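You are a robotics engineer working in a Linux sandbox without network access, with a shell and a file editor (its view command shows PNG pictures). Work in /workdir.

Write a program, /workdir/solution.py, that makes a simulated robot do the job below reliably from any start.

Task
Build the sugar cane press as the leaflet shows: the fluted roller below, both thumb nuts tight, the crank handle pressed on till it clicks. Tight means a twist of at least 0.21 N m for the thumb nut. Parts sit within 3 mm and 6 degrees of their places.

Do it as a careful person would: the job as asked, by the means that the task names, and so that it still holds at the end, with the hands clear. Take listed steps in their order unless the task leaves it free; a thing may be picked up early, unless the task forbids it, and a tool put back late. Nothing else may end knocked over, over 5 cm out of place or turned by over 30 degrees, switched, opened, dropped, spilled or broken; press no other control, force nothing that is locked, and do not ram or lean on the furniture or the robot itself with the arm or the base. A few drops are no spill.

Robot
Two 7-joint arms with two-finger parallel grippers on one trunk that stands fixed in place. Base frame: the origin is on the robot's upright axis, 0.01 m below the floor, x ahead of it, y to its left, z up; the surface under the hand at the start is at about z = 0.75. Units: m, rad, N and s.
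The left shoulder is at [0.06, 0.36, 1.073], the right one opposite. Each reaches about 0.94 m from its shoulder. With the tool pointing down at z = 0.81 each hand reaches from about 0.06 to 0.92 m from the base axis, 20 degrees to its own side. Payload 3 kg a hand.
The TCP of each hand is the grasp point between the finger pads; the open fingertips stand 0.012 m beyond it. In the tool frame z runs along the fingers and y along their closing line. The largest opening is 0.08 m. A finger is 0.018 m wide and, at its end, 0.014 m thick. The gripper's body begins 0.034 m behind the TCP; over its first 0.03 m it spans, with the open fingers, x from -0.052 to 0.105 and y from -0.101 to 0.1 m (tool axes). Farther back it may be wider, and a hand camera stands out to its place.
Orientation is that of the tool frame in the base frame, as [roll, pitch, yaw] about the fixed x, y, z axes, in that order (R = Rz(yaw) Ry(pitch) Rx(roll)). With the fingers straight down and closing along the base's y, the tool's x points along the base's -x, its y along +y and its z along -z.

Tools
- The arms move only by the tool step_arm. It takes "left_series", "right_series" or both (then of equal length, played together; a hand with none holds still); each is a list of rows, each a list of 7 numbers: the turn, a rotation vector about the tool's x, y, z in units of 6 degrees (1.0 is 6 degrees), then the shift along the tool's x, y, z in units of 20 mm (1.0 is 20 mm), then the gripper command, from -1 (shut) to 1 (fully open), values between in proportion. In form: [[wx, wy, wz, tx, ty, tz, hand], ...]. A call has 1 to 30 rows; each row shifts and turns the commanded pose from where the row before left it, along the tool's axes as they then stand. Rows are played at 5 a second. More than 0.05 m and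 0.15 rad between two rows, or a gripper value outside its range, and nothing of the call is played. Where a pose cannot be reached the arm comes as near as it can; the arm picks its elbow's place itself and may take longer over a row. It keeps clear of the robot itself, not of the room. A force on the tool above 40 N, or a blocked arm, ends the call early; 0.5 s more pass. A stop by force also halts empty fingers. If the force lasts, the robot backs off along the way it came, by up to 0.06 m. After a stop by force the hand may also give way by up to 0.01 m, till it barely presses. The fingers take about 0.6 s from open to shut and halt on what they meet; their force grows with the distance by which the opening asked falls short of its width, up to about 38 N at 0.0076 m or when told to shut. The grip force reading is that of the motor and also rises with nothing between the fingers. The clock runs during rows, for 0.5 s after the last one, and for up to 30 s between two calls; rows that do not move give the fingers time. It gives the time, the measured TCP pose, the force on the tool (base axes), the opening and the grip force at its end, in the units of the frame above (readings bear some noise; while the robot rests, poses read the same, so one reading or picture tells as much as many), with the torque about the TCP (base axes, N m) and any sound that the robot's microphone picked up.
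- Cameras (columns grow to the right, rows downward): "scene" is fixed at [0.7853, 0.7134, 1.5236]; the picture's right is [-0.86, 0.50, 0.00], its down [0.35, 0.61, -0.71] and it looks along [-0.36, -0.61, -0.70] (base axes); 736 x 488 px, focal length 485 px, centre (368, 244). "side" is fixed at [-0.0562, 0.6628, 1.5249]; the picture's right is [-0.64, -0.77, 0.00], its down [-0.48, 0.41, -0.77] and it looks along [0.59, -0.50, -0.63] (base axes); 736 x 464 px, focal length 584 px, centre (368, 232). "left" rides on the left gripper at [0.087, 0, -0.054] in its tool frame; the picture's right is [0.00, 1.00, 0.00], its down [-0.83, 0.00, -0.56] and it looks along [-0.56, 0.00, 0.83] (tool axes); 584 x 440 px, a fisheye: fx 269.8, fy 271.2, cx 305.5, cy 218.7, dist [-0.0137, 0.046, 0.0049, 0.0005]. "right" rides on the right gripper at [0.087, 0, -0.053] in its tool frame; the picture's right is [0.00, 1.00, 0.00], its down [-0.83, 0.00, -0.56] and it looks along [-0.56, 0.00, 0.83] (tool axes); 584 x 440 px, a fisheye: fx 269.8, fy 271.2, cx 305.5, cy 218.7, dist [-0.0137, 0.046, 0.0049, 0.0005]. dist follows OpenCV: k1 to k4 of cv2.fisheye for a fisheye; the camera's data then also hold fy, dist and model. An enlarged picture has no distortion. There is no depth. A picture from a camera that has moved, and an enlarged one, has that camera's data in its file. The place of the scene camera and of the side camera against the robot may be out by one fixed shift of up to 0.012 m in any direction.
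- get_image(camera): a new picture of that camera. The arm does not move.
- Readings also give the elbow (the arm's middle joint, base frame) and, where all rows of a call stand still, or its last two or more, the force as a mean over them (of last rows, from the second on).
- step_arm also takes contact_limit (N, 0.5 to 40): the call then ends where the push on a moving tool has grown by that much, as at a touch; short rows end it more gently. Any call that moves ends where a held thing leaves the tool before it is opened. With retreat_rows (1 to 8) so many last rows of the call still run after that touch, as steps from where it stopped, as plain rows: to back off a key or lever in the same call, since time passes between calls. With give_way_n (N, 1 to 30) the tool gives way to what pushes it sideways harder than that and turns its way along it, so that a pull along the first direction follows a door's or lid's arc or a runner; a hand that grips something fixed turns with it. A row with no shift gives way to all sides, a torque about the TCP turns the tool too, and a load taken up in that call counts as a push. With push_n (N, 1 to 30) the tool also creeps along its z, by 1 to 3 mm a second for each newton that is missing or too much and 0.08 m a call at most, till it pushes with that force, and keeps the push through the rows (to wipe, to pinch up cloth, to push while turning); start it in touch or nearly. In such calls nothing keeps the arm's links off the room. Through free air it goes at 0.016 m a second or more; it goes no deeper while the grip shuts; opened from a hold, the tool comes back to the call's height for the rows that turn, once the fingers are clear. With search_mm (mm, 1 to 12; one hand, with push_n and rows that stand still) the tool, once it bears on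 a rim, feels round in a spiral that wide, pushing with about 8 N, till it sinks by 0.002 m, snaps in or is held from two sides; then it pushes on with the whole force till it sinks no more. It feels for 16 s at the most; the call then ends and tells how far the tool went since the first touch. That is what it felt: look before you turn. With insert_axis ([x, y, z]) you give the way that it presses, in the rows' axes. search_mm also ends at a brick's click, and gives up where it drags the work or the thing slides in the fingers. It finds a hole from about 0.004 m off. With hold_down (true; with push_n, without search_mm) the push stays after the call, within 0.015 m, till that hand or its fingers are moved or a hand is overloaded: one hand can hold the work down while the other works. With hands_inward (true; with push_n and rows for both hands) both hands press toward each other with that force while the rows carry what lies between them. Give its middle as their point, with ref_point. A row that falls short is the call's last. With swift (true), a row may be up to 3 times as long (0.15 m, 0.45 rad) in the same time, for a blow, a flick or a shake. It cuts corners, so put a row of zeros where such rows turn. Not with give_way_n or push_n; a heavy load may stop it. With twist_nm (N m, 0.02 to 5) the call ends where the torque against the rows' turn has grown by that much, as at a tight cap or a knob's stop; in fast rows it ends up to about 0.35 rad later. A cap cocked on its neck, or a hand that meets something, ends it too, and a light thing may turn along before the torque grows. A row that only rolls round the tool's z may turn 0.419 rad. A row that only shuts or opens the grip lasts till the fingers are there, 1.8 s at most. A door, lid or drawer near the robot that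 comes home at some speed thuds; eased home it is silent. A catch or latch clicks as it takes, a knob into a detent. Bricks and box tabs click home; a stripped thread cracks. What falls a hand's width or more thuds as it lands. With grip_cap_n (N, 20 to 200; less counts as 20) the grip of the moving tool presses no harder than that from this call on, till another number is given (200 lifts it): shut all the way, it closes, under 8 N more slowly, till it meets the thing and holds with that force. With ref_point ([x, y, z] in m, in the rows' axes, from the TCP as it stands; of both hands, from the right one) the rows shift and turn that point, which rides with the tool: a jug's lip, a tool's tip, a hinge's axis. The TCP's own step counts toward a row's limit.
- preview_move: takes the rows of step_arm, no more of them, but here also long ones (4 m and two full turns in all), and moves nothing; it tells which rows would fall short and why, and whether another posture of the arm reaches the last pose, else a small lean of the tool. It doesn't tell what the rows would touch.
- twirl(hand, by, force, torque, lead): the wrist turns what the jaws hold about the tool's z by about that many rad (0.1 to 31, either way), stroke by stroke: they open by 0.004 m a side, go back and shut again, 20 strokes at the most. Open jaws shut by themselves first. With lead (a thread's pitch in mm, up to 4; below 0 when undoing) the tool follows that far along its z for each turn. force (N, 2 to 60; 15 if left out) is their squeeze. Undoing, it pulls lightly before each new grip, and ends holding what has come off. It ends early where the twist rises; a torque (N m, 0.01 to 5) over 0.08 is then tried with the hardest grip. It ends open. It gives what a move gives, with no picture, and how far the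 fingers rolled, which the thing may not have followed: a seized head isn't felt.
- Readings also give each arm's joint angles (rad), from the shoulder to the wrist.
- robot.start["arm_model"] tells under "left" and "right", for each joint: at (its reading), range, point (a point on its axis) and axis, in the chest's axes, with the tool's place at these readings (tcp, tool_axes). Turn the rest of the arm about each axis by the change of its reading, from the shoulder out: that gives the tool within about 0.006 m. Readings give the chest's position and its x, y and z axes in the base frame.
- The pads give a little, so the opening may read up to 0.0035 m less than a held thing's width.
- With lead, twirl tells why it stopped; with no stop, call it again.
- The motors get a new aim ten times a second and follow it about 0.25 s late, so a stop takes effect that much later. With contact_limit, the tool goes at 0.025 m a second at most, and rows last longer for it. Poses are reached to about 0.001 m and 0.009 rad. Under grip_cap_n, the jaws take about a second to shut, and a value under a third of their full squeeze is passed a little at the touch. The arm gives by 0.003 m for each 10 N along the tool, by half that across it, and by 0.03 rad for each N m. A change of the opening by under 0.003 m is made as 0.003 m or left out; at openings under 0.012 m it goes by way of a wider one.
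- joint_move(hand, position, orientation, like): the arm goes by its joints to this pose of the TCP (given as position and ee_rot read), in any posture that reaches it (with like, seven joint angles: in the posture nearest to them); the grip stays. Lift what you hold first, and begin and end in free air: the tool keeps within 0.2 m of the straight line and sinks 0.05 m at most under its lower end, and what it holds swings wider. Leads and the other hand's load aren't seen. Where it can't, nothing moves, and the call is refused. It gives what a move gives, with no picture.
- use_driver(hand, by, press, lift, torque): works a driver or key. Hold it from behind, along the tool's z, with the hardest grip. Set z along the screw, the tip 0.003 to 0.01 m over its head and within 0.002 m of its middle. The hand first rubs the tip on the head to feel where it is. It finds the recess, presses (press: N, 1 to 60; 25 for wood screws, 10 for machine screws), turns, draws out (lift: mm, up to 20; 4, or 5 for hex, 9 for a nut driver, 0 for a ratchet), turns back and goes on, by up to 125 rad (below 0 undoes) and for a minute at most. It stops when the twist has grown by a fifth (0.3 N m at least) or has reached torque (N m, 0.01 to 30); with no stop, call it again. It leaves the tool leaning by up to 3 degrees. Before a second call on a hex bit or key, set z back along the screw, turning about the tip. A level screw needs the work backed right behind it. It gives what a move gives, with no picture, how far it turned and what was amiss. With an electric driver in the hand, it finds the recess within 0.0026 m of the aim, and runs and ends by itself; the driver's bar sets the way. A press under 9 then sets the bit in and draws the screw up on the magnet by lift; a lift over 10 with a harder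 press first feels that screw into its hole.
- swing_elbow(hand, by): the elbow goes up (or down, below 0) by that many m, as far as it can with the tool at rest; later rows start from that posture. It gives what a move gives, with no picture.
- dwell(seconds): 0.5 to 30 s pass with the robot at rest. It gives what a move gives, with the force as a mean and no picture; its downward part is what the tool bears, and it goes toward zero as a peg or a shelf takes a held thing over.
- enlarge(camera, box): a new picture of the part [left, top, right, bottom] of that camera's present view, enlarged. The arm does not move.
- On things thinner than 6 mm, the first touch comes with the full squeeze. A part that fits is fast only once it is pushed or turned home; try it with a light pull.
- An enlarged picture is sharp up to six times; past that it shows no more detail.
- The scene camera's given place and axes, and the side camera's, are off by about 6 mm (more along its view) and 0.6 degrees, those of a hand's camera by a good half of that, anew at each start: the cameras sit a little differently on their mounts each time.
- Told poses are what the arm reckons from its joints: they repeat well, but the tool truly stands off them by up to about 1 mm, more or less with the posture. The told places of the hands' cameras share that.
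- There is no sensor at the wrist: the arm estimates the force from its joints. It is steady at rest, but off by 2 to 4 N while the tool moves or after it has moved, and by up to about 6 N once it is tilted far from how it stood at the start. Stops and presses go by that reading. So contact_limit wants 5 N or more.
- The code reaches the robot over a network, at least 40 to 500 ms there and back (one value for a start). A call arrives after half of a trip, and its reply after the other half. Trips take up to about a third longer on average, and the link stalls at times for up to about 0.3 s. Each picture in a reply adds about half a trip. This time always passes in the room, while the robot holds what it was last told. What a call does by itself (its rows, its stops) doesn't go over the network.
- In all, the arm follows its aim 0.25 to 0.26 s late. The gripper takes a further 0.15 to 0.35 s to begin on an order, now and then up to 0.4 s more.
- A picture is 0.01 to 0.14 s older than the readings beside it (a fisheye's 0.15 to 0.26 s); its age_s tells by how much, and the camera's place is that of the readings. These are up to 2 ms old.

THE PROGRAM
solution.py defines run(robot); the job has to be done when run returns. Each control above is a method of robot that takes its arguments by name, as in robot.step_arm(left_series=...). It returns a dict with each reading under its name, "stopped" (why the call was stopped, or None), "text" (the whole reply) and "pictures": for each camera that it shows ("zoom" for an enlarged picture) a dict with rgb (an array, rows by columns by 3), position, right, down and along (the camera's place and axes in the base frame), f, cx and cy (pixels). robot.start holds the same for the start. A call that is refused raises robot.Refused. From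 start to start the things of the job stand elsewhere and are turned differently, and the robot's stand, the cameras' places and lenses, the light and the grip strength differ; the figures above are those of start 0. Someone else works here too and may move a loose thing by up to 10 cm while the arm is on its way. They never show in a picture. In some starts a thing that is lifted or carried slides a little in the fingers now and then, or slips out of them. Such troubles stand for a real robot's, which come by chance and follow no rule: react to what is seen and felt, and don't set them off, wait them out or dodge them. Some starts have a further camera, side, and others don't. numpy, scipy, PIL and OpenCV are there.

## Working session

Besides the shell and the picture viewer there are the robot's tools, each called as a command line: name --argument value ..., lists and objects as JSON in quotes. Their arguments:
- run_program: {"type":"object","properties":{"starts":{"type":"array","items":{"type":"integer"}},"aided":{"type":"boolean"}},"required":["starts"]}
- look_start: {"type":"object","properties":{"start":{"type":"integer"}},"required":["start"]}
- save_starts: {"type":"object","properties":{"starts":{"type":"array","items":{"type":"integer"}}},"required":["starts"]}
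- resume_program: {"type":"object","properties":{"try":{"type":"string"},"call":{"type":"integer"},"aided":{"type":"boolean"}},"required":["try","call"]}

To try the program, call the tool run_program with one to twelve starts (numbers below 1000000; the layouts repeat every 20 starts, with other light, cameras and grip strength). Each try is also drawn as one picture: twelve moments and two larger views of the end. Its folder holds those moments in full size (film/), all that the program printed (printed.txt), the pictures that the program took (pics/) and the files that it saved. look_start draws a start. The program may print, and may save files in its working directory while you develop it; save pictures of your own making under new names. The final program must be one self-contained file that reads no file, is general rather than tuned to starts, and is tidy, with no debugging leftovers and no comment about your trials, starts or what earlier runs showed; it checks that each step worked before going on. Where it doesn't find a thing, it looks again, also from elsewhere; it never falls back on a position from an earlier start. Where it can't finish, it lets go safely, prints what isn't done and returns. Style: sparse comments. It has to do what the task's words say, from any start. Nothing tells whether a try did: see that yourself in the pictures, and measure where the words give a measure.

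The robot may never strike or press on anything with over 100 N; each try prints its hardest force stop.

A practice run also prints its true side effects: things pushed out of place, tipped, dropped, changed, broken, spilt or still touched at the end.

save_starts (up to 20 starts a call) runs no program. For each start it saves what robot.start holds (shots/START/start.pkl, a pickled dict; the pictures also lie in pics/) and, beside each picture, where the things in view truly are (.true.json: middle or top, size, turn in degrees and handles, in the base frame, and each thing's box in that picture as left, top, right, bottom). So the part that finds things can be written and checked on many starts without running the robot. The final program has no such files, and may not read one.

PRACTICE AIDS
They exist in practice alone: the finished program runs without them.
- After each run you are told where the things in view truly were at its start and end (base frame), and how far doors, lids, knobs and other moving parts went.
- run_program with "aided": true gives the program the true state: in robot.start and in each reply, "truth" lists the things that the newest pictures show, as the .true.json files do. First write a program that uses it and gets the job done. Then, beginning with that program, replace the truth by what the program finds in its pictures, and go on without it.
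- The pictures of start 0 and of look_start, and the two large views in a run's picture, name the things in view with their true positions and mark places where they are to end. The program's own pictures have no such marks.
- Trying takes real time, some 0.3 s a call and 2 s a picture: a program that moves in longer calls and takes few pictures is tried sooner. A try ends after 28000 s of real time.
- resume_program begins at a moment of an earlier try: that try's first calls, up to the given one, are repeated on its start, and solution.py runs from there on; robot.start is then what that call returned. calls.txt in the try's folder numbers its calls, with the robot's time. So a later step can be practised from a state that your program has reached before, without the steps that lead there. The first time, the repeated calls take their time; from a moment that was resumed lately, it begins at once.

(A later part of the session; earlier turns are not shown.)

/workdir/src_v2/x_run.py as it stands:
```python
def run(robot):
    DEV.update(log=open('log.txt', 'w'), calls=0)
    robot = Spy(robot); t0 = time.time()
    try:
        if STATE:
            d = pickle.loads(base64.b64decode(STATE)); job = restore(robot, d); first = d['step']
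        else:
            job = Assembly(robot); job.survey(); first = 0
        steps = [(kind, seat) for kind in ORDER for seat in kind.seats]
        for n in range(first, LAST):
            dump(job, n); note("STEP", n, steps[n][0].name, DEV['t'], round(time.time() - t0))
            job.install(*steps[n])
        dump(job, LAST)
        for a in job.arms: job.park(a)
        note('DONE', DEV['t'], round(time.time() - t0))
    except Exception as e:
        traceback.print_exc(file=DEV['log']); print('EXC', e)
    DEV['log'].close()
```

```bash
cd /workdir && sed -n 268,470p src/e_task.py
```

```text
            for part in list(self.loose):
                if part.score <= 0.55 or all(np.linalg.norm(part.middle - place) > 0.005 for place in known):
                    self.take_stock(self.close_ups(part.middle, 0.27), [part.kind])

    def effort(self, poses, fair=True):
        """For each arm and tool pose, the cost of working there; infinite where it can't."""
        poses, terrain = np.array(poses), Terrain(self.frame.T, self.things(), 0.07)
        costs = np.full((2, *poses.shape[:-2]), np.inf)
        fair = fair & (poses[..., 2, 2] < -0.55) & (np.abs(poses[..., 2, 1]) < 0.55)
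        for cost, arm in zip(costs, self.arms if fair.any() else ()):
            _, strain, forearm = arm.postures(poses[fair])
            for k in np.flatnonzero(np.isfinite(strain) & (terrain.headroom(forearm).min(1) < 0.07)):
                room = self.clearance(forearm[k], reach=0.07)
                strain[k] += 150 * (0.07 - room) if room > FOREARM_RADIUS else np.inf
            cost[fair] = 0.4 * (strain + arm.postures(shift(z=0.1) @ poses[fair])[1] + np.arccos(-poses[fair][:, 2, 2].clip(-1)))
        return costs

    def endings(self, kind, goals, back):
        """The ways of holding a part in its seat."""
        costs, found = self.effort([[goal @ hold.G for hold in kind.fitting] for goal in goals]), []
        for g, h in np.argwhere(np.isfinite(costs).any(0)):
            hold = kind.fitting[h]
            room, short = self.release_room(goals[g] @ hold.G, hold.loose, None, kind.short)
            extra = hold.cost + 0.05 * (8 - room / MM) * (short == 0) + 0.03 * short / MM
            found += [Transfer(arm, hold, goals[g], back, cost + extra)
                      for arm, cost in zip(self.arms, costs[:, g, h]) if np.isfinite(cost) and room >= 2 * MM]
        return found

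    def free_spots(self, part, count=3):
        spots = self.on_bench(np.arange(-0.16, 0.25, 0.02), np.arange(-0.46, 0.47, 0.02))
        taken = [-Terrain(self.frame.T, self.things(part), margin).headroom(spots)
                 for margin in (part.model.radius + 0.025, 0.07, 0.1, 0.13, 0.17)]
        reach = [np.abs(np.linalg.norm(spots[:, :2] - arm.pivots[0, :2], axis=1) - 0.55) for arm in self.arms]
        costs = 9 * (taken[0] > MM) + sum(taken) + sum(np.maximum(reach, 0.08)) + 0.2 * np.linalg.norm(spots - part.middle, axis=1)
        for _ in range(count):
            if costs.min() < 9:
                spot = spots[costs.argmin()]
                costs += 9 * (np.linalg.norm(spots - spot, axis=1) < 0.13)
                yield spot

    def stopovers(self, part, endings):
        """Ways of setting the part down on the table, costed by all the new grips that its seat is then away."""
        kind, terrain = part.kind, Terrain(self.frame.T, self.things(part), 0.008)
        moving = [hold for hold in kind.moving if kind.model.distance(carry(hold.G, HAND_BODY), 4 * MM) >= 4 * MM]
        stops = [(f, pose(spot) @ rz(heading(self.frame.T) + yaw) @ face) for spot in self.free_spots(part)
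                 for f, (face, period) in enumerate(kind.faces) if f or not kind.rest for yaw in np.arange(0, period - 0.01, 30 * DEG)]
        if not (moving and stops and endings):
            return []
        goals = np.array([[T @ S for S in kind.symmetries] for _, T in stops])

        def costs(holds):
            """By arm, stop, symmetry and hold."""
            poses = goals[:, :, None] @ [hold.G for hold in holds]
            fair = (poses[..., 2, 2] < -0.55) & (np.abs(poses[..., 2, 1]) < 0.1)
            for h, hold in enumerate(holds):
                points = np.vstack([HAND_BODY[::2], finger_points(hold.wide)])
                fair[fair[..., h], h] = terrain.least_headroom(poses[fair[..., h], h], points) > 0.5 * MM
            return self.effort(poses, fair) + [hold.cost for hold in holds]

        last, grips = costs(kind.fitting).min(2), costs(moving)
        to_go = np.min([last[self.arms.index(way.arm), :, kind.fitting.index(way.hold)] + way.cost for way in endings], 0)
        for _ in range(3):
            onward = (grips.min(2) + to_go[:, None]).min(1, keepdims=True)
            to_go = np.minimum(to_go, (grips.min(2) + onward).min((0, 2)) + 2)
        totals = grips + to_go[:, None, None] + 2
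        return [Transfer(arm, hold, goals[n, totals[a, n, :, h].argmin()], 0.02 * UP, totals[a, n, :, h].min(), stops[n][0])
                for a, arm in enumerate(self.arms) for h, hold in enumerate(moving)
                for n in totals[a, :, :, h].min(1).argsort()[:3] if np.isfinite(totals[a, n, :, h].min())]

    def handovers(self, part, endings):
        """Ways of raising the part aslant toward the other hand."""
        place = shift(0.52, self.frame.T[1, 3] + 0.27, self.table + 0.2)
        found = []
        for arm, hold in itertools.product(self.arms, part.kind.moving if part.kind is PLATE else ()):
            goal = place @ rx(arm.sign * 45 * DEG) @ rz(arm.sign * 90 * DEG) @ DOWN @ inv(hold.G)
            takings = [dataclasses.replace(way, part=part, S=S) for way in endings for S in HALF_TURN
                       if way.arm is not arm and way.hold.G[2, 2] < -0.999]
            for way in takings:
                way.cost += way.arm.postures([goal @ way.S @ way.hold.G])[1][0]
            if takings:
                onward = min(takings, key=lambda way: way.cost)
                found.append(Transfer(arm, hold, goal, 0 * UP, onward.cost, onward=onward))
        return found

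    def transfers(self, part, endings):
        """Ways of picking the part up for one of the endings, the best first."""
        holds = list(dict.fromkeys(way.hold for way in endings))
        picks = [[part.T @ S @ hold.G for S in part.kind.symmetries] for hold in holds]
        costs = self.effort(picks) if holds else None

        @functools.cache
        def approach(h, s):
            """The cost of the tight spots on the way to a grasp, the side to come from, and the opening."""
            T = picks[h][s]
            for n, opening in enumerate((holds[h].wide, holds[h].loose)):
                room = self.hand_clearance(T, opening, None)
                sides = [UP, unit(UP - T[:3, 2]), -T[:3, 2], unit(-T[:3, 2] * (2, 2, 1))] if room >= 2.2 * MM else []
                for k, away in enumerate(sides):
                    way = (self.hand_clearance(pose(d * away) @ T, opening, None) for d in (0.015, 0.035, 0.06, 0.09))
                    least = min(room, *way)
                    if least >= 2.2 * MM:
                        return 0.1 * (8 - least / MM + k + 6 * n), away, opening
            return None, None, None

        queue = [(way.cost + cost, False, k, holds.index(way.hold), s) for k, way in enumerate(endings)
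                 for s, cost in enumerate(costs[self.arms.index(way.arm), holds.index(way.hold)]) if np.isfinite(cost)]
        heapq.heapify(queue)
        while queue:
            cost, checked, k, h, s = heapq.heappop(queue)
            extra, away, opening = approach(h, s)
            if checked:
                yield dataclasses.replace(endings[k], cost=cost, part=part, S=part.kind.symmetries[s],
                                          away=away, opening=opening, held=inv(holds[h].G))
            elif away is not None:
                heapq.heappush(queue, (cost + extra, True, k, h, s))

    def first_in_reach(self, choices):
        """The cheapest of the transfers that the arms' own preview agrees to."""
        refused = list(self.shunned)
        for transfer in heapq.merge(*choices, key=lambda way: way.cost):
            arm, ends = transfer.arm, (transfer.grasp, transfer.goal @ transfer.hold.G)
            if len(refused) >= 10:
                break
            if any(arm is other and np.less(apart(T, bad), (0.02, 0.3)).all() for other, bad in refused for T in ends):
                continue
            note("  plan", arm.name, "face", transfer.face, "cost %.2f" % transfer.cost, "width", transfer.hold.width, *((arm.split(T) * np.r_[UNITS, 1 / DEG]).round() for T in ends))  #dev
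            self.make_way(arm)
            near = pose(0.09 * transfer.away) @ ends[0]
            there = [*self.route(arm, arm.T, near), ends[0]]
            onward = [*self.route(arm, near, pose(transfer.back) @ ends[1], transfer.load), ends[1]]
            if arm.reaches(there + onward):
                return transfer
            refused.append((arm, ends[arm.reaches(there)]))
        return None

    def sighting(self, part, views, reach):
        """The part as the views show it within reach of where it lay."""
        steps = grid(x=(reach, 0.0015), y=(reach, 0.0015), rz=(6 * DEG, 2 * DEG))
        T = sweep(part.model, part.T, views, steps, 0.002, self.screens(part))
        return likeness(part.kind, part.face, T, views, self.screens(part))

    def lose(self, part, why="isn't where it was seen"):
        self.loose.remove(part)
        self.missed.append(part)
        return Setback(f"the {part.kind.name} {why}", part.middle)

    def pick(self, transfer):
        """Looks at the part from two sides and takes it."""
        arm, part, hold, views = transfer.arm, transfer.part, transfer.hold, []
        arm.opening = 0.08
        for first in (True, False):
            T = pose(0.09 * transfer.away) @ transfer.grasp
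            if first:
                sides = [T @ shift(y=0.04), T @ shift(y=-0.04), T]
                cramped = [9 * (self.hand_clearance(side, 0.08, None) < 0.008) for side in sides[:2]]
                self.travel(arm, sides[np.argmin(arm.postures(sides)[1] + [*cramped, 5])])
            else:
                close = pose(0.055 * transfer.away) @ transfer.grasp
                arm.move(*[T, close][:1 + (self.hand_clearance(close, 0.08, None) >= 4 * MM)], stride=0.02)
            views.append(arm.view(part.points(5), 0.015))
            seen = self.sighting(part, views[-1:], 0.009)
            note("  sighted", round(seen.score, 2), offset(part.T, seen.T) * UNITS)  #dev
            snap("pick", views[-1], seen)  #dev
            if seen.score < max(0.3, (0.48 if first else 0.4) - 0.07 * self.misses(part)):
                raise self.lose(part)
            views = views[-1:] if np.linalg.norm(seen.middle - part.middle) > 2 * MM else views
            part.T = seen.T
        part.T = fit(part.model, part.T, views, STANDING, 0.002, self.screens(part))[0]
        grasp = transfer.grasp
        if self.hand_clearance(grasp, transfer.opening, part) < MM:
            raise Setback(f"no room to take the {part.kind.name} this way")
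        arm.grip(transfer.opening)
        arm.move(pose(0.04 * transfer.away) @ grasp)
        arm.feel(grasp, 9)
        if apart(arm.T, grasp)[0] < 3.5 * MM:
            arm.grip(0.0)
        note("  gripped", offset(grasp, arm.T) * UNITS, "width %.1f" % (arm.width / MM), arm.read("finger_force"))  #dev
        if not hold.fits(arm.width):
            arm.grip(transfer.opening)
            arm.move(pose(0.09 * transfer.away) @ grasp, stride=0.02)
            raise self.lose(part)
        self.loose.remove(part)
        held = inv(arm.T) @ part.T @ transfer.S
        transfer.held, self.carried = shift(y=-(held @ hold.G)[1, 3]) @ held, transfer
        if transfer.away is not UP:
            arm.move(pose(0.09 * transfer.away) @ arm.T, stride=0.015)

    def see_in_hand(self, transfer, views):
        """Updates the held part's pose in the hand; it may have slid or swung between the pads."""
        arm, model, screens = transfer.arm, transfer.part.model, self.screens()
        axes = arm.T[:3, :3]
        best = fit(model, transfer.T, views, GRIPPED, 0.002, screens, axes)
        steps = grid(x=(0.008, MM), z=(0.008, MM), ry=(14 * DEG, 2 * DEG)) @ in_axes(axes).T
        slid = fit(model, sweep(model, transfer.T, views, steps, 0.0015, screens, arm.T[:3, 3]), views, GRIPPED, 0.002, screens, axes)
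        note("  in hand", round(best[1], 2), offset(transfer.held, inv(arm.T) @ best[0]) * UNITS, "SLID" if slid[1] > best[1] + 0.06 else "", round(slid[1], 2), offset(transfer.held, inv(arm.T) @ slid[0]) * UNITS)  #dev
        T, score, _ = slid if slid[1] > best[1] + 0.06 else best
        if score < 0.35:
            for v in views: snap("bad", v, Thing(model, T))  #dev
            raise Setback(f"the {transfer.part.kind.name} isn't seen in the hand")
        transfer.held = inv(arm.T) @ T

    def let_go(self, arm, opening):
        self.carried = None
```

```bash
cd /workdir && cat src/b_parts.py; cat src/x_dev.py src/x_run.py
```

```text
# ---------------------------------------------------------------- the kit (mm)
# Press axes: x from the feed plate to the back, y from the crank along the rollers, z up from the table.

SIGNS = list(itertools.product((1, -1), repeat=2))


def frame_solids():
    solids = [box(-79.9, 79.9, -94.9, 94.9, 0, 8, 3)]
    for a, b in SIGNS:
        solids += [disc(67 * a, 82 * b, 4.5, 8, 9.5), box(13.15 * a, 26.9 * a, 60.03 * b, 69.97 * b, 8, 157.3, 1.1),
                   box(-46 + 3.25 * a, -46 + 7.3 * a, 45.1 * b, 58.95 * b, 8, 99.8)]
    saddle = [(8, -19), (79.9, -19)] + arc(79.9, 0, 7.35, 270, 90, 15) + [(79.9, 19), (8, 19)]
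    for a in (1, -1):
        solids += [disc(20 * a, 65 * a, 3, 157.3, 180, 1), box(66.7 * a, 71.3 * a, -30, 30, 8, 13.5, 0.5),
                   Prism([saddle], 54 * a, 76 * a, axis=1),
                   box(-49.25, -42.75, 54 * a, 58.95 * a, 8, 96.1), box(-49.25, -42.75, 45.1 * a, 54 * a, 8, 56)]
    return solids


def block_solids(height, saddle):
    top = arc(0, height, 7.37, 360, 180, 15) if saddle else []
    core = [(-12.55, 0)] + arc(0, 0, 7.37, 180, 0, 15) + [(12.55, 0), (12.55, height)] + top + [(-12.55, height)]
    cheeks = [box(12.55 * a, 19 * a, 5.7 * b, 11 * b, 0, height, 0.87) for a, b in SIGNS]
    return [Prism([[(z, x) for x, z in core[::-1]]], -11, 11, axis=1)] + cheeks


def roller_solids(radius, reach):
    return [shaft(radius, -39.4, 39.4, bevel=0.5), shaft(11, -52, 52, bevel=1), shaft(6.9, -reach, 76, bevel=0.5)]


FRAME = Model(frame_solids())
LONG_END = Model([shaft(6.9, -96, -76), shaft(4.8, -111, -96, bevel=1)], 1.03)
ROLLER_REST = Model([box(-43, 43, -37, 37, -31.2, -18.2)])
PLATE_REST = Model([box(-25, 25, -45, 45, -6, 0, 0.5)] + [box(3 * a, 12 * a, -45, 45, 0, 18, 1) for a in (1, -1)])
LEAFLET = Model([Prism([[(0, -96), (265, 53), (0, 96)]], -210, 210, axis=1)], 6.1)
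SURROUNDINGS = Model([box(420, 520, -720, 900, 0, 900), box(-700, 420, -720, -620, 0, 900),
                      box(-250, 420, 630, 900, 0, 120)], 20)
BENCH_TOP = np.array([(-0.25, -0.62), (0.42, 0.63)])

HALF_TURN = [np.eye(4), rz(np.pi)]
TILTS = (0, 7, -7, 14, -14, 22, -22, 30, -30, 38, -38)
ALL_ROUND = (*range(0, 360, 18), 45, 135, 225, 315)


def flipped(symmetries, height):
    return symmetries + [S @ shift(z=height * MM) @ rx(np.pi) for S in symmetries]


class Hold:
    """The tool's pose G in a part's axes, the part's width there, and the openings to take it and to let it go."""

    def __init__(self, G, width, cost):
        self.G, self.width, self.cost = G, width, cost
        self.wide, self.loose = min(max(width + 0.016, 0.024), 0.08), min(max(width + 0.007, 0.013), 0.08)

    def fits(self, width):
        return max(self.width - 4.5 * MM, 0.8 * MM) < width < self.width + 2 * MM


def holds(points, across, width, tilts=TILTS, cost=0.0):
    """Holds at the points (the best first) with the fingers closing along x or y, tilted about that line."""
    return [Hold(pose(np.multiply(point, MM)) @ rz(yaw * DEG) @ ry(tilt * DEG) @ DOWN, width * MM, cost + 0.1 * (k > 0))
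            for k, point in enumerate(points) for yaw in {"x": (90, 270), "y": (0, 180)}[across] for tilt in tilts]


def holds_round(middle, size, across, cost=0.0):
    """Holds on a block with the fingers closing along one axis (0 to 2), at its faces and at its edges."""
    line, u, v = np.roll(np.eye(3), -across, 0)
    found = []
    for out in (u, -u, v, -v, u + v, u - v, v - u, -u - v):
        at_face = out @ out == 1
        for inset, tilt, side in itertools.product(
                (8, 0) if at_face else (3,), (0, 18, -18, 36, -36) if at_face else (0, 9, -9, 27, -27, 45, -45), (1, -1)):
            z = spin(tilt * DEG * line) @ unit(-out)
            G = pose((middle + out * (np.divide(size, 2) - inset)) * MM, np.c_[side * np.cross(line, z), side * line, z])
            found.append(Hold(G, size[across] * MM, cost + 0.03 * (8 - inset)))
    return found


class Kind:
    """A sort of part.

    seats: its places in the press. faces: (turn, height, yaw period) of the ways it can lie, the usual one first.
    fitting, moving: the holds for putting it into its seat, and for setting it down elsewhere or on another face.
    stages: heights over the seat at which it is lined up. play: how nearly it has to be lined up.
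    short: how far from its seat it may be let go, to slide or be turned home. rest: what it usually lies on.
    """

    def __init__(self, name, model, symmetries, seats, faces, fitting, moving, stages, play=0.35, short=0, rest=None):
        self.name, self.model, self.symmetries, self.rest = name, model, symmetries, rest
        self.seats = [pose(np.array(seat) * MM) for seat in seats]
        self.faces = [(shift(z=height * MM) @ turn, period * DEG) for turn, height, period in faces]
        self.fitting, self.moving, twins = fitting, [], np.zeros((1, 4, 4))
        for hold in moving:
            if np.abs(twins - hold.G).max((1, 2)).min() > 1e-4:
                self.moving.append(hold)
                twins = np.vstack([twins, np.array(symmetries) @ hold.G])
        self.stages, self.play, self.short = np.array(stages) * MM, play * MM, short * MM


UPRIGHT, ON_SIDE, ON_END, UPTURNED = np.eye(4), rx(np.pi / 2), ry(np.pi / 2), rx(np.pi)

PAN = Kind(
    "juice pan",
    Model([Prism([rounded(64.8, 40.6, 8), rounded(63.8, 39.6, 7)[::-1]], 3, 27.7),
           Prism([rounded(64.8, 40.6, 8)], 0, 3, bevel=3)]),
    HALF_TURN, seats=[(0, 0, 8)], faces=[(UPRIGHT, 0, 180)],
    fitting=[hold for x in (63.6, -63.6) for hold in holds([(x, y, 22) for y in (0, 12, -12)], "x", 3)],
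    moving=holds([(0, 39.4, 22)], "y", 3) + holds([(63.6, 0, 22)], "x", 3), stages=(105, 14), play=0.6)
FLUTED = Kind(
    "fluted roller", Model(roller_solids(23.7, 96) + [shaft(4.8, -111, -96, bevel=1)], 1.53),
    [np.eye(4)], seats=[(0, 0, 79.6)], faces=[(UPRIGHT, 31.2, 360), (UPRIGHT, 23.7, 360)],
    fitting=holds([(0, y, 2) for y in (-2, -8, 6)], "x", 47.4), moving=holds([(0, -2, 2)], "x", 47.4),
    stages=(95, 18), play=0.7, rest=ROLLER_REST)
SMOOTH = Kind(
    "smooth roller", Model(roller_solids(24, 76), 1.53),
    HALF_TURN, seats=[(0, 0, 132.6)], faces=[(UPRIGHT, 31.2, 180), (UPRIGHT, 24, 180)],
    fitting=holds([(0, y, 2) for y in (0, -7, 7)], "x", 48), moving=holds([(0, 0, 2)], "x", 48),
    stages=(42, 18), play=0.7, rest=ROLLER_REST)
TALL = Kind(
    "tall block", Model(block_solids(53, True), 1.03),
    flipped(HALF_TURN, 53), seats=[(0, 65, 80), (0, -65, 80)],
    faces=[(UPRIGHT, 0, 180), (ON_SIDE, 11, 180), (ON_END, 19, 180)],
    fitting=holds([(0, 0, 48)], "y", 22),
    moving=[hold for k in range(3) for hold in holds_round((0, 0, 26.5), (38, 22, 53), k, 0.5 * (k == 2))],
    stages=(106, 82), short=26)
SHORT = Kind(
    "short block", Model(block_solids(23.6, False), 1.03),
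    HALF_TURN, seats=[(0, 65, 133), (0, -65, 133)],
    faces=[(UPRIGHT, 0, 180), (ON_SIDE, 11, 360), (ON_END, 19, 360), (UPTURNED, 23.6, 180)],
    fitting=holds([(0, 0, 26)], "y", 22),
    moving=[hold for k in range(3) for hold in holds_round((0, 0, 11.8), (38, 22, 23.6), k, 0.5 * (k == 2))],
    stages=(53, 29), short=16)
BRIDGE = Kind(
    "top bridge",
    Model([Prism([rect(-28, 28, -80, 80), arc(20, 65, 3.85)[::-1], arc(-20, -65, 3.85)[::-1]], 0, 8),
           box(-7, 7, -29.8, 29.8, 8, 26, 2.5)], 1.53),
    HALF_TURN, seats=[(0, 0, 157.3)], faces=[(UPRIGHT, 0, 180)],
    fitting=holds([(0, 0, 25)], "x", 14), moving=holds([(0, 0, 25)], "x", 14) + holds([(0, 0, 25)], "y", 59.6),
    stages=(38, 27))
NUT = Kind(
    "thumb nut", Model([disc(0, 0, 13.9, 6.5, 20.2, 2), disc(0, 0, 8.9, 0, 6.5)], 1.03, rough=0.65),
    [rz(a * DEG) for a in range(0, 360, 15)], seats=[(20, 65, 165.3), (-20, -65, 165.3)],
    faces=[(UPRIGHT, 0, 1), (UPTURNED, 20.2, 1), (ON_SIDE, 13.9, 360)],
    fitting=holds([(0, 0, 16)], "x", 27.8, TILTS[:7])[:7],
    moving=holds_round((0, 0, 13.35), (27.8, 16, 19.7), 0) + holds_round((0, 0, 10.1), (24, 24, 20.2), 2, 0.2)[:2],
    stages=(30, 19), short=7)
PLATE = Kind(
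    "feed plate",
    Model([Prism([rect(-52, 52, 0, 100), arc(20, 50.2, 14)[::-1], arc(-20, 50.2, 14)[::-1]], -2.5, 2.5, axis=0)], 1.03),
    flipped(HALF_TURN, 100), seats=[(-46, 0, 56)], faces=[(UPRIGHT, 6, 180), (ON_END, 2.5, 180)],
    fitting=holds([(0, 0, 100)], "x", 5), moving=holds([(10.1, 0, 50)], "y", 18.6, [-90])[1:],
    stages=(62, 49), short=28, rest=PLATE_REST)
CRANK = Kind(
    "crank handle",
    Model([shaft(12, -26, 0, bevel=1), box(0, 58, -26, -20, -8, 8, 0.8), shaft(12, -70, -26, x=50, bevel=4)], 1.03),
    [np.eye(4)], seats=[(0, -95, 79.6)], faces=[(UPRIGHT, 12, 360), (UPTURNED, 12, 360)],
    fitting=holds([(50, -50, 3)], "x", 24) + holds([(50, -50, -3)], "x", 24, np.add(TILTS, 180)),
    moving=holds([(50, -48, 5)], "x", 24) + holds([(50, -48, -5)], "x", 24, np.add(TILTS, 180))
    + holds([(50, -45, 5), (50, -45, -5)], "y", 50, ALL_ROUND), stages=(31, 20))
ORDER = [PAN, FLUTED, TALL, SMOOTH, SHORT, BRIDGE, NUT, PLATE, CRANK]


class Thing:
    def __init__(self, model, T, kind=None, score=0.0, face=None):
        self.model, self.T, self.kind, self.score, self.face = model, T, kind, score, face

    @property
    def middle(self):
        return carry(self.T, self.model.middle)

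    def points(self, every=1):
        return carry(self.T, self.model.point[::every])

    def distance(self, points, reach):
        return self.model.distance(carry(inv(self.T), points), reach)

    def overlaps(self, other):
        def depth(a, b):
            return a.distance(np.vstack([b.middle + (b.points(3) - b.middle) * s for s in (0.2, 0.6, 1)]), 0)
        return min(depth(self, other), depth(other, self)) < -1.5 * MM or np.linalg.norm(self.middle - other.middle) < 0.02


# ---------------------------------------------------------------- the gripper (mm, tool axes)

def finger_solids(width, grown=0.0):
    g, y = grown, width / MM / 2
    loop = [(y, 12 + g), (y, -6.5 - g), (y + 9 - g, -7.5 - g), (y + 11 - g, -34), (y + 25.5 + g, -34),
            (y + 25.5 + g, -22), (y + 14.5 + g, -6), (y + 14.5 + g, 12 + g)]
    return [Prism([outline], -9.3 - g, 9.3 + g, axis=0) for outline in (loop, [(-u, v) for u, v in loop[::-1]])]


def lattice(x0, x1, y0, y1, z0, z1, step):
    """Points over the faces of a box."""
    axes = [np.linspace(a, b, int(np.ceil((b - a) / step)) + 1) for a, b in ((x0, x1), (y0, y1), (z0, z1))]
    points = np.stack(np.meshgrid(*axes), -1).reshape(-1, 3)
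    return points[((points == points.min(0)) | (points == points.max(0))).any(1)] * MM


HAND_BODY = np.vstack([
    lattice(-20, 20, -101, 101, -46, -34, 5), lattice(-24, 24, -101, 101, -70, -58, 12),
    lattice(-30, 30, -101, 101, -125, -85, 14), lattice(-52, -28, -22, 22, -79, -45, 6),
    carry(shift(0.088, 0, -0.0655) @ ry(-34.4 * DEG), lattice(-12.5, 12.5, -11.5, 11.5, -12.5, 12.5, 5)),
    carry(shift(0.052, 0, -0.080) @ ry(-24 * DEG), lattice(-28, 28, -5, 5, -5, 5, 5)),
    [(x * MM, y * MM, -z * MM) for z in range(105, 260, 12) for x, y in arc(0, 0, 45, end=345, step=15)],
    carry(rz(45 * DEG), lattice(40, 90, -28, 28, -140, -105, 12))])

# Middles of spheres that cover the wrist and forearm: toward the elbow, and along the wrist's axis.
FOREARM = np.array([(0, -8), (0, 22), (0, 52), (0, 82), (45, 82), (90, 76), (135, 66), (180, 45), (220, 10), (270, 0)]) * MM
FOREARM_RADIUS = 0.052


def finger_points(width):
    pad = np.vstack([lattice(-9, 9, 0, 14.5, -6.5, 12, 4), lattice(-10, 10, 14, 20, -15, -14, 4),
                     lattice(-10.5, 10.5, 12, 25.5, -34, -22, 5)]) + [0, width / 2, 0]
    return np.vstack([pad, pad * [1, -1, 1]])


def hand_screen(T, width):
    """The parts of the hand that hide things from its camera."""
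    return Thing(Model(finger_solids(width, 1.5) + [box(-20, 20, -101, 101, -90, -34.5)], 50), T)



# ---- dev
import pickle, time, traceback, os, base64
np.set_printoptions(precision=2, suppress=True, linewidth=220)
UNITS = np.array([1 / MM] * 3 + [1 / DEG] * 3)
DEV = dict(calls=0, snaps=0, log=None, truth={}, t=0)
def note(*a):
    if DEV['log']: print("%4d" % DEV['calls'], *a, file=DEV['log'], flush=True)
def show(T): return np.r_[T[:3, 3] / MM, spin_of(T[:3, :3]) / DEG].round(1)
def snap(tag, view, *things):
    if not DEV['log']: return
    im = cv2.resize(np.ascontiguousarray(view.picture['rgb'][..., ::-1]), None, fx=1.5, fy=1.5, interpolation=cv2.INTER_CUBIC)
    for t, c in zip(things, [(0, 255, 0), (255, 255, 0)] * 9):
        o = Outline(t.model, t.T, view, [x for x in things if x is not t], 5000)
        if len(o.points):
            for u, v in o.placed(t.T)[1]: cv2.circle(im, (int(round((u + .5) * 1.5 - .5)), int(round((v + .5) * 1.5 - .5))), 1, c, -1)
    DEV['snaps'] += 1
    cv2.imwrite("s%04d_%s.jpg" % (view.call, tag), im[::-1, ::-1], [1, 85])
class Spy:
    def __init__(self, robot): self.robot, self.start, self.Refused = robot, robot.start, robot.Refused
    def __getattr__(self, name):
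        def f(**k):
            DEV['calls'] += 1
            try: r = getattr(self.robot, name)(**k)
            except self.Refused as e: note("REFUSED", name, e); raise
            if r.get('stopped') and 'as much as was asked' not in r['stopped']: note("STOP", name, r['stopped'])
            if name == 'preview_move' and 'fall short' in r['text']: note("PREVIEW", r['text'][:300].replace('\n', ' | '))
            for key in r:
                if 'sound' in key or 'hear' in key: note("SOUND", key, r[key])
            if 'truth' in r: DEV['truth'] = r['truth']
            DEV['t'] = r.get('time_s', DEV['t'])
            for h in ('left', 'right'):
                if h + '_elbow' in r and abs(r[h + '_elbow'][1]) > DEV.get(h, 0.5) + 0.02: DEV[h] = abs(r[h + '_elbow'][1]); note("ELBOW", h, r[h + '_elbow'])
            return r
        return f
MODELS = dict(FRAME=FRAME, LEAFLET=LEAFLET, ROLLER_REST=ROLLER_REST, PLATE_REST=PLATE_REST, SURROUNDINGS=SURROUNDINGS)
def dump(job, step):
    pack = lambda L: [(ORDER.index(t.kind) if t.kind else [k for k, m in MODELS.items() if m is t.model][0], t.T, t.score, t.face) for t in L]
    start = job.arms[0].robot.start
    slim = {k: v for k, v in start.items() if k not in ('pictures', 'text', 'truth')}
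    slim['pictures'] = {h: dict(start['pictures'][h], rgb=start['pictures'][h]['rgb'].shape) for h in ('left', 'right')}
    pickle.dump(dict(step=step, calls=DEV['calls'], start=slim, table=job.table, fixed=pack(job.fixed), built=pack(job.built), loose=pack(job.loose),
                     arms=[(a.mount, a.frame, a.opening) for a in job.arms]), open('state%02d.pkl' % step, 'wb'))
def restore(robot, d):
    now = robot.start
    for p in d['start']['pictures'].values(): p['rgb'] = np.zeros(p['rgb'], np.uint8)
    robot.start = d['start']; job = Assembly(robot)
    job.arms[0].state.update(now)
    un = lambda L: [Thing(ORDER[k].model, T, ORDER[k], s, f) if isinstance(k, int) else Thing(MODELS[k], T, None, s, f) for k, T, s, f in L]
    job.table, job.fixed, job.built, job.loose = d['table'], un(d['fixed']), un(d['built']), un(d['loose']); job.frame = job.fixed[0]
    for a, (m, f, o) in zip(job.arms, d['arms']): a.mount, a.frame, a.opening = m, f, o
    DEV['calls'] = d['calls']
    if hasattr(robot, 'robot'): job.arms[0].call('dwell', seconds=0.5)
    return job

def chaos(transfer, route):
    drops = DEV.get('drops', {})
    if DEV.get('step') in drops:
        lo, hi = drops.pop(DEV['step']); arm = transfer.arm
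        k = max(1, int(len(route) * DEV['rng'].uniform(lo, hi)))
        rows = arm.rows(arm.course(route[:k + 3], 0.03, 0.14, eased=False))
        for r in rows[-3:]: r[6] = max(arm.width + 0.008, 0.013) / 0.04 - 1
        for i in range(-len(rows) // 30 * 30, 0, 30): arm.call("step_arm", **{arm.name + "_series": rows[i:i + 30 or None]})
        note("CHAOS", k, len(route), show(transfer.T)); arm.grip(0.0); raise Setback("test drop")
def run(robot):
    DEV.update(log=open('log.txt', 'w'), calls=0, drops=dict(DROPS), rng=np.random.default_rng(int(robot.start['left_position'][0] * 1e4)))
    robot = Spy(robot); t0 = time.time()
    try:
        if STATE:
            d = pickle.loads(base64.b64decode(STATE)); job = restore(robot, d); first = d['step']
        else:
            job = Assembly(robot); job.survey(); first = 0
        steps = [(kind, seat) for kind in ORDER for seat in kind.seats]
        for n in range(first, LAST):
            DEV['step'] = n; dump(job, n); note("STEP", n, steps[n][0].name, DEV['t'], round(time.time() - t0))
            job.install(*steps[n])
        dump(job, LAST)
        for a in job.arms: job.park(a)
        note('DONE', DEV['t'], round(time.time() - t0))
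    except Exception as e:
        traceback.print_exc(file=DEV['log']); print('EXC', e)
    DEV['log'].close()
```

resume_program --try "021_start110" --call 347

```text
start 110: the program ran to its end; ended at 1761 s after 341 calls; force stops 0; side effects: none; picture: runs/022_start110/film.png
truly, at the start (base frame, m): juice pan middle [0.374, 0.048, 0.752], turned 7.0 degrees; fluted roller middle [0.617, -0.404, 0.769], turned -148.0 degrees; smooth roller middle [0.672, -0.339, 0.769], turned -145.0 degrees; tall block middle [0.385, -0.192, 0.764], turned -149.0 degrees; short block middle [0.565, 0.168, 0.75], turned 139.0 degrees; tall block middle [0.48, 0.13, 0.764], turned -159.0 degrees; short block middle [0.428, -0.055, 0.75], turned -76.0 degrees; top bridge middle [0.435, 0.268, 0.751], turned 15.0 degrees; feed plate middle [0.574, 0.302, 0.794], turned -78.0 degrees; thumb nut middle [0.503, 0.048, 0.748], turned 1.0 degrees; thumb nut middle [0.399, -0.31, 0.748], turned 87.0 degrees; crank handle middle [0.427, -0.43, 0.75], turned 33.0 degrees; cane press leaflet middle [0.798, 0.06, 0.87], turned -85.0 degrees; roller rest middle [0.639, -0.365, 0.744], turned -52.0 degrees; plate rest middle [0.574, 0.302, 0.75], turned -78.0 degrees
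truly, at the end (base frame, m): juice pan middle [0.57, -0.084, 0.76], turned 95.0 degrees; fluted roller middle [0.57, -0.101, 0.817], turned 5.0 degrees; smooth roller middle [0.569, -0.084, 0.87], turned 4.0 degrees; tall block middle [0.564, -0.019, 0.844], turned 94.0 degrees; short block middle [0.564, -0.019, 0.883], turned 95.0 degrees; tall block middle [0.574, -0.149, 0.844], turned 94.0 degrees; short block middle [0.574, -0.149, 0.883], turned -86.0 degrees; top bridge middle [0.569, -0.085, 0.908], turned -85.0 degrees; feed plate middle [0.444, 0.145, 0.74], turned -83.0 degrees; thumb nut middle [0.584, -0.018, 0.913], turned 106.0 degrees; thumb nut middle [0.554, -0.15, 0.913], turned -170.0 degrees; crank handle middle [0.427, -0.43, 0.75], turned 33.0 degrees; plate rest middle [0.574, 0.302, 0.75], turned -78.0 degrees; cane press leaflet middle [0.798, 0.06, 0.87], turned -85.0 degrees; palm knob middle [0.404, 0.595, 0.755], turned -85.0 degrees; catch pan middle [0.51, 0.688, 0.752], turned -73.0 degrees
Trying again: test drop.
Trying again: the feed plate isn't where it was seen.
Trying again: the feed plate can't be taken as it seems to lie.
Trying again: the feed plate can't be taken as it seems to lie.
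Trying again: the feed plate can't be taken as it seems to lie.
Trying again: the feed plate can't be taken as it seems to lie.
Trying again: the feed plate isn't where it was seen.
EXC the feed plate isn't where it was seen
```

```bash
cd /workdir && cut -c1-220 runs/022_start110/log.txt | head -120; ls runs/022_start110
```

```text
 348 STEP 10 feed plate 1144.8 1
 348   plan left face None cost 0.72 width 0.005 [575. 302. 844.  -0.   0.   0. -78.] [524. -88. 894.  -0.  -0.  -0. -85.]
 354   sighted 0.83 [-0.16 -0.11  0.16 -0.01 -0.23  0.09]
 356   sighted 0.86 [-0.04  0.    0.18  0.   -0.04 -0.03]
 360   gripped [-0.04  0.34  0.27  0.37 -0.1  -0.03] width 5.0 32.9
 361   carry 37 [138, 138, 114, 114, 114, 114, 114, 114, 144, 162, 164, 214, 218]
 362 CHAOS 12 37 [471.5 103.9 751.9   0.2  -0.1   7.9]
 363 SETBACK test drop
 370   found feed plate 1 [395.2 138.1 740.8  -5.5  89.9   5.4] 0.91 1 
 376   found feed plate 1 [395.1 138.4 740.8  -5.4  89.8   5.5] 0.93 1 
 376   plan right face None cost 1.90 width 0.018600000000000002 [445. 144. 751.   0.  -0.   0. 187.] [520. 185. 938.  45.  -0.   0.  90.]
 382   sighted 0.98 [-0.99  1.07 -0.66 -0.06 -0.04 -0.02]
 384   sighted 0.94 [ 0.36 -0.25  0.12 -0.01 -0.03  0.03]
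 388   gripped [ 0.35 -0.08 -0.    0.04  0.12  0.02] width 11.2 32.8
 390 SETBACK the feed plate isn't where it was seen
 397   found feed plate 1 [394.5 138.2 740.4  -5.5  89.9   5.5] 0.84 1 
 403   found feed plate 1 [394.5 138.5 740.3  -5.6  89.9   5.4] 0.85 1 
 403 SETBACK the feed plate can't be taken as it seems to lie
 410   found feed plate 1 [394.3 138.4 740.3  -5.6  89.9   5.5] 0.75 1 
 416   found feed plate 1 [394.4 138.2 740.5  -5.6  89.9   5.4] 0.8 1 
 416 SETBACK the feed plate can't be taken as it seems to lie
 423   found feed plate 1 [394.5 138.2 740.4  -5.6  89.9   5.5] 0.67 1 
 429   found feed plate 1 [394.3 138.4 740.4  -5.6  89.9   5.5] 0.67 1 
 429 SETBACK the feed plate can't be taken as it seems to lie
 436   found feed plate 1 [394.4 138.2 740.7  -5.6  89.9   5.5] 0.61 1 
 442   found feed plate 1 [394.4 138.4 740.3  -5.6  89.9   5.5] 0.6 1 
 442 SETBACK the feed plate can't be taken as it seems to lie
 449   found feed plate 1 [394.4 138.1 740.6  -5.5  89.9   5.5] 0.55 1 
 455   found feed plate 1 [394.4 138.4 740.3  -5.6  89.9   5.5] 0.52 1 
 480   found feed plate 1 [395.9 138.4 740.4  -5.5  89.9   5.5] 0.46 1 
 487   found crank handle 0 [ 387.3 -415.1  750.     0.1    0.1   33. ] 0.82 1 
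 496   found feed plate 1 [394.9 138.1 741.   -5.5  89.8   5.5] 0.53 1 
 524   found feed plate 1 [395.6 138.4 740.2  -5.5  89.9   5.5] 0.46 1 
 531   found crank handle 0 [ 386.5 -416.7  750.4    0.     0.    34.4] 0.74 1 
 540   found feed plate 1 [395.1 138.2 740.8  -5.5  89.8   5.5] 0.53 1 
 568   found feed plate 0 [573.6 304.1 744.4  -0.    0.3  12.2] 0.68 1 
 568   found feed plate 1 [395.1 137.9 740.2  -5.6  89.8   5.5] 0.51 0 
 574   found feed plate 0 [575.5 302.  744.3   0.   -0.   12. ] 0.71 1 
 574   plan left face None cost 0.72 width 0.005 [576. 302. 844.   0.  -0.   0. -78.] [524. -88. 894.  -0.  -0.  -0. -85.]
 577   sighted 0.14 [ 3.23  9.26  0.22  0.05 -0.24  0.35]
 577 SETBACK the feed plate isn't where it was seen
 584   found feed plate 0 [575.  305.1 744.3   0.   -0.1  11.9] 0.6 1 
 584   found feed plate 1 [395.5 138.2 740.5  -5.1  89.9   5.1] 0.43 0 
 590   found feed plate 0 [575.  305.1 744.3   0.   -0.1  11.9] 0.45 1 old
 618   found feed plate 1 [396.1 138.4 740.3  -5.5  89.9   5.5] 0.42 1 
 618   found feed plate 0 [575.  305.1 744.3   0.   -0.1  11.9] 0.3 1 old
 644   found feed plate 1 [395.6 138.3 740.5  -5.5  89.9   5.5] 0.45 1 
 650   found feed plate 1 [395.  138.3 740.7  -5.5  89.8   5.5] 0.52 1 
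 679   found feed plate 0 [575.  298.5 744.3  -0.    0.3  12.3] 0.61 1 
 679   found feed plate 1 [395.3 137.7 740.   -5.5  89.8   5.5] 0.54 0 
 685   found feed plate 0 [575.  298.5 744.3  -0.    0.3  12.3] 0.46 1 old
 685   plan left face None cost 0.89 width 0.005 [575. 299. 844.  -7.  -1.  -0. 102.] [524. -88. 894.   7.   1.   0. -85.]
 688   sighted 0.21 [ 8.97 -1.98 -0.05 -0.02  0.09  0.76]
 688 SETBACK the feed plate isn't where it was seen
Traceback (most recent call last):
  File "solution.py", line 1829, in run
    job.install(*steps[n])
    ~~~~~~~~~~~^^^^^^^^^^^
  File "solution.py", line 1743, in install
    part = self.persist(self.place, kind, seat)
  File "solution.py", line 1733, in persist
    return step(*arguments)
  File "solution.py", line 1694, in place
    transfer = self.fetch(kind, goals, back)
  File "solution.py", line 1539, in fetch
    self.pick(transfer)
    ~~~~~~~~~^^^^^^^^^^
  File "solution.py", line 1442, in pick
    raise self.lose(part)
<run_path>.Setback: the feed plate isn't where it was seen
calls.txt
film
film.png
log.txt
pics
printed.txt
s0354_pick.jpg
s0356_pick.jpg
s0382_pick.jpg
s0384_pick.jpg
s0577_pick.jpg
s0688_pick.jpg
solution.py
state10.pkl
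```

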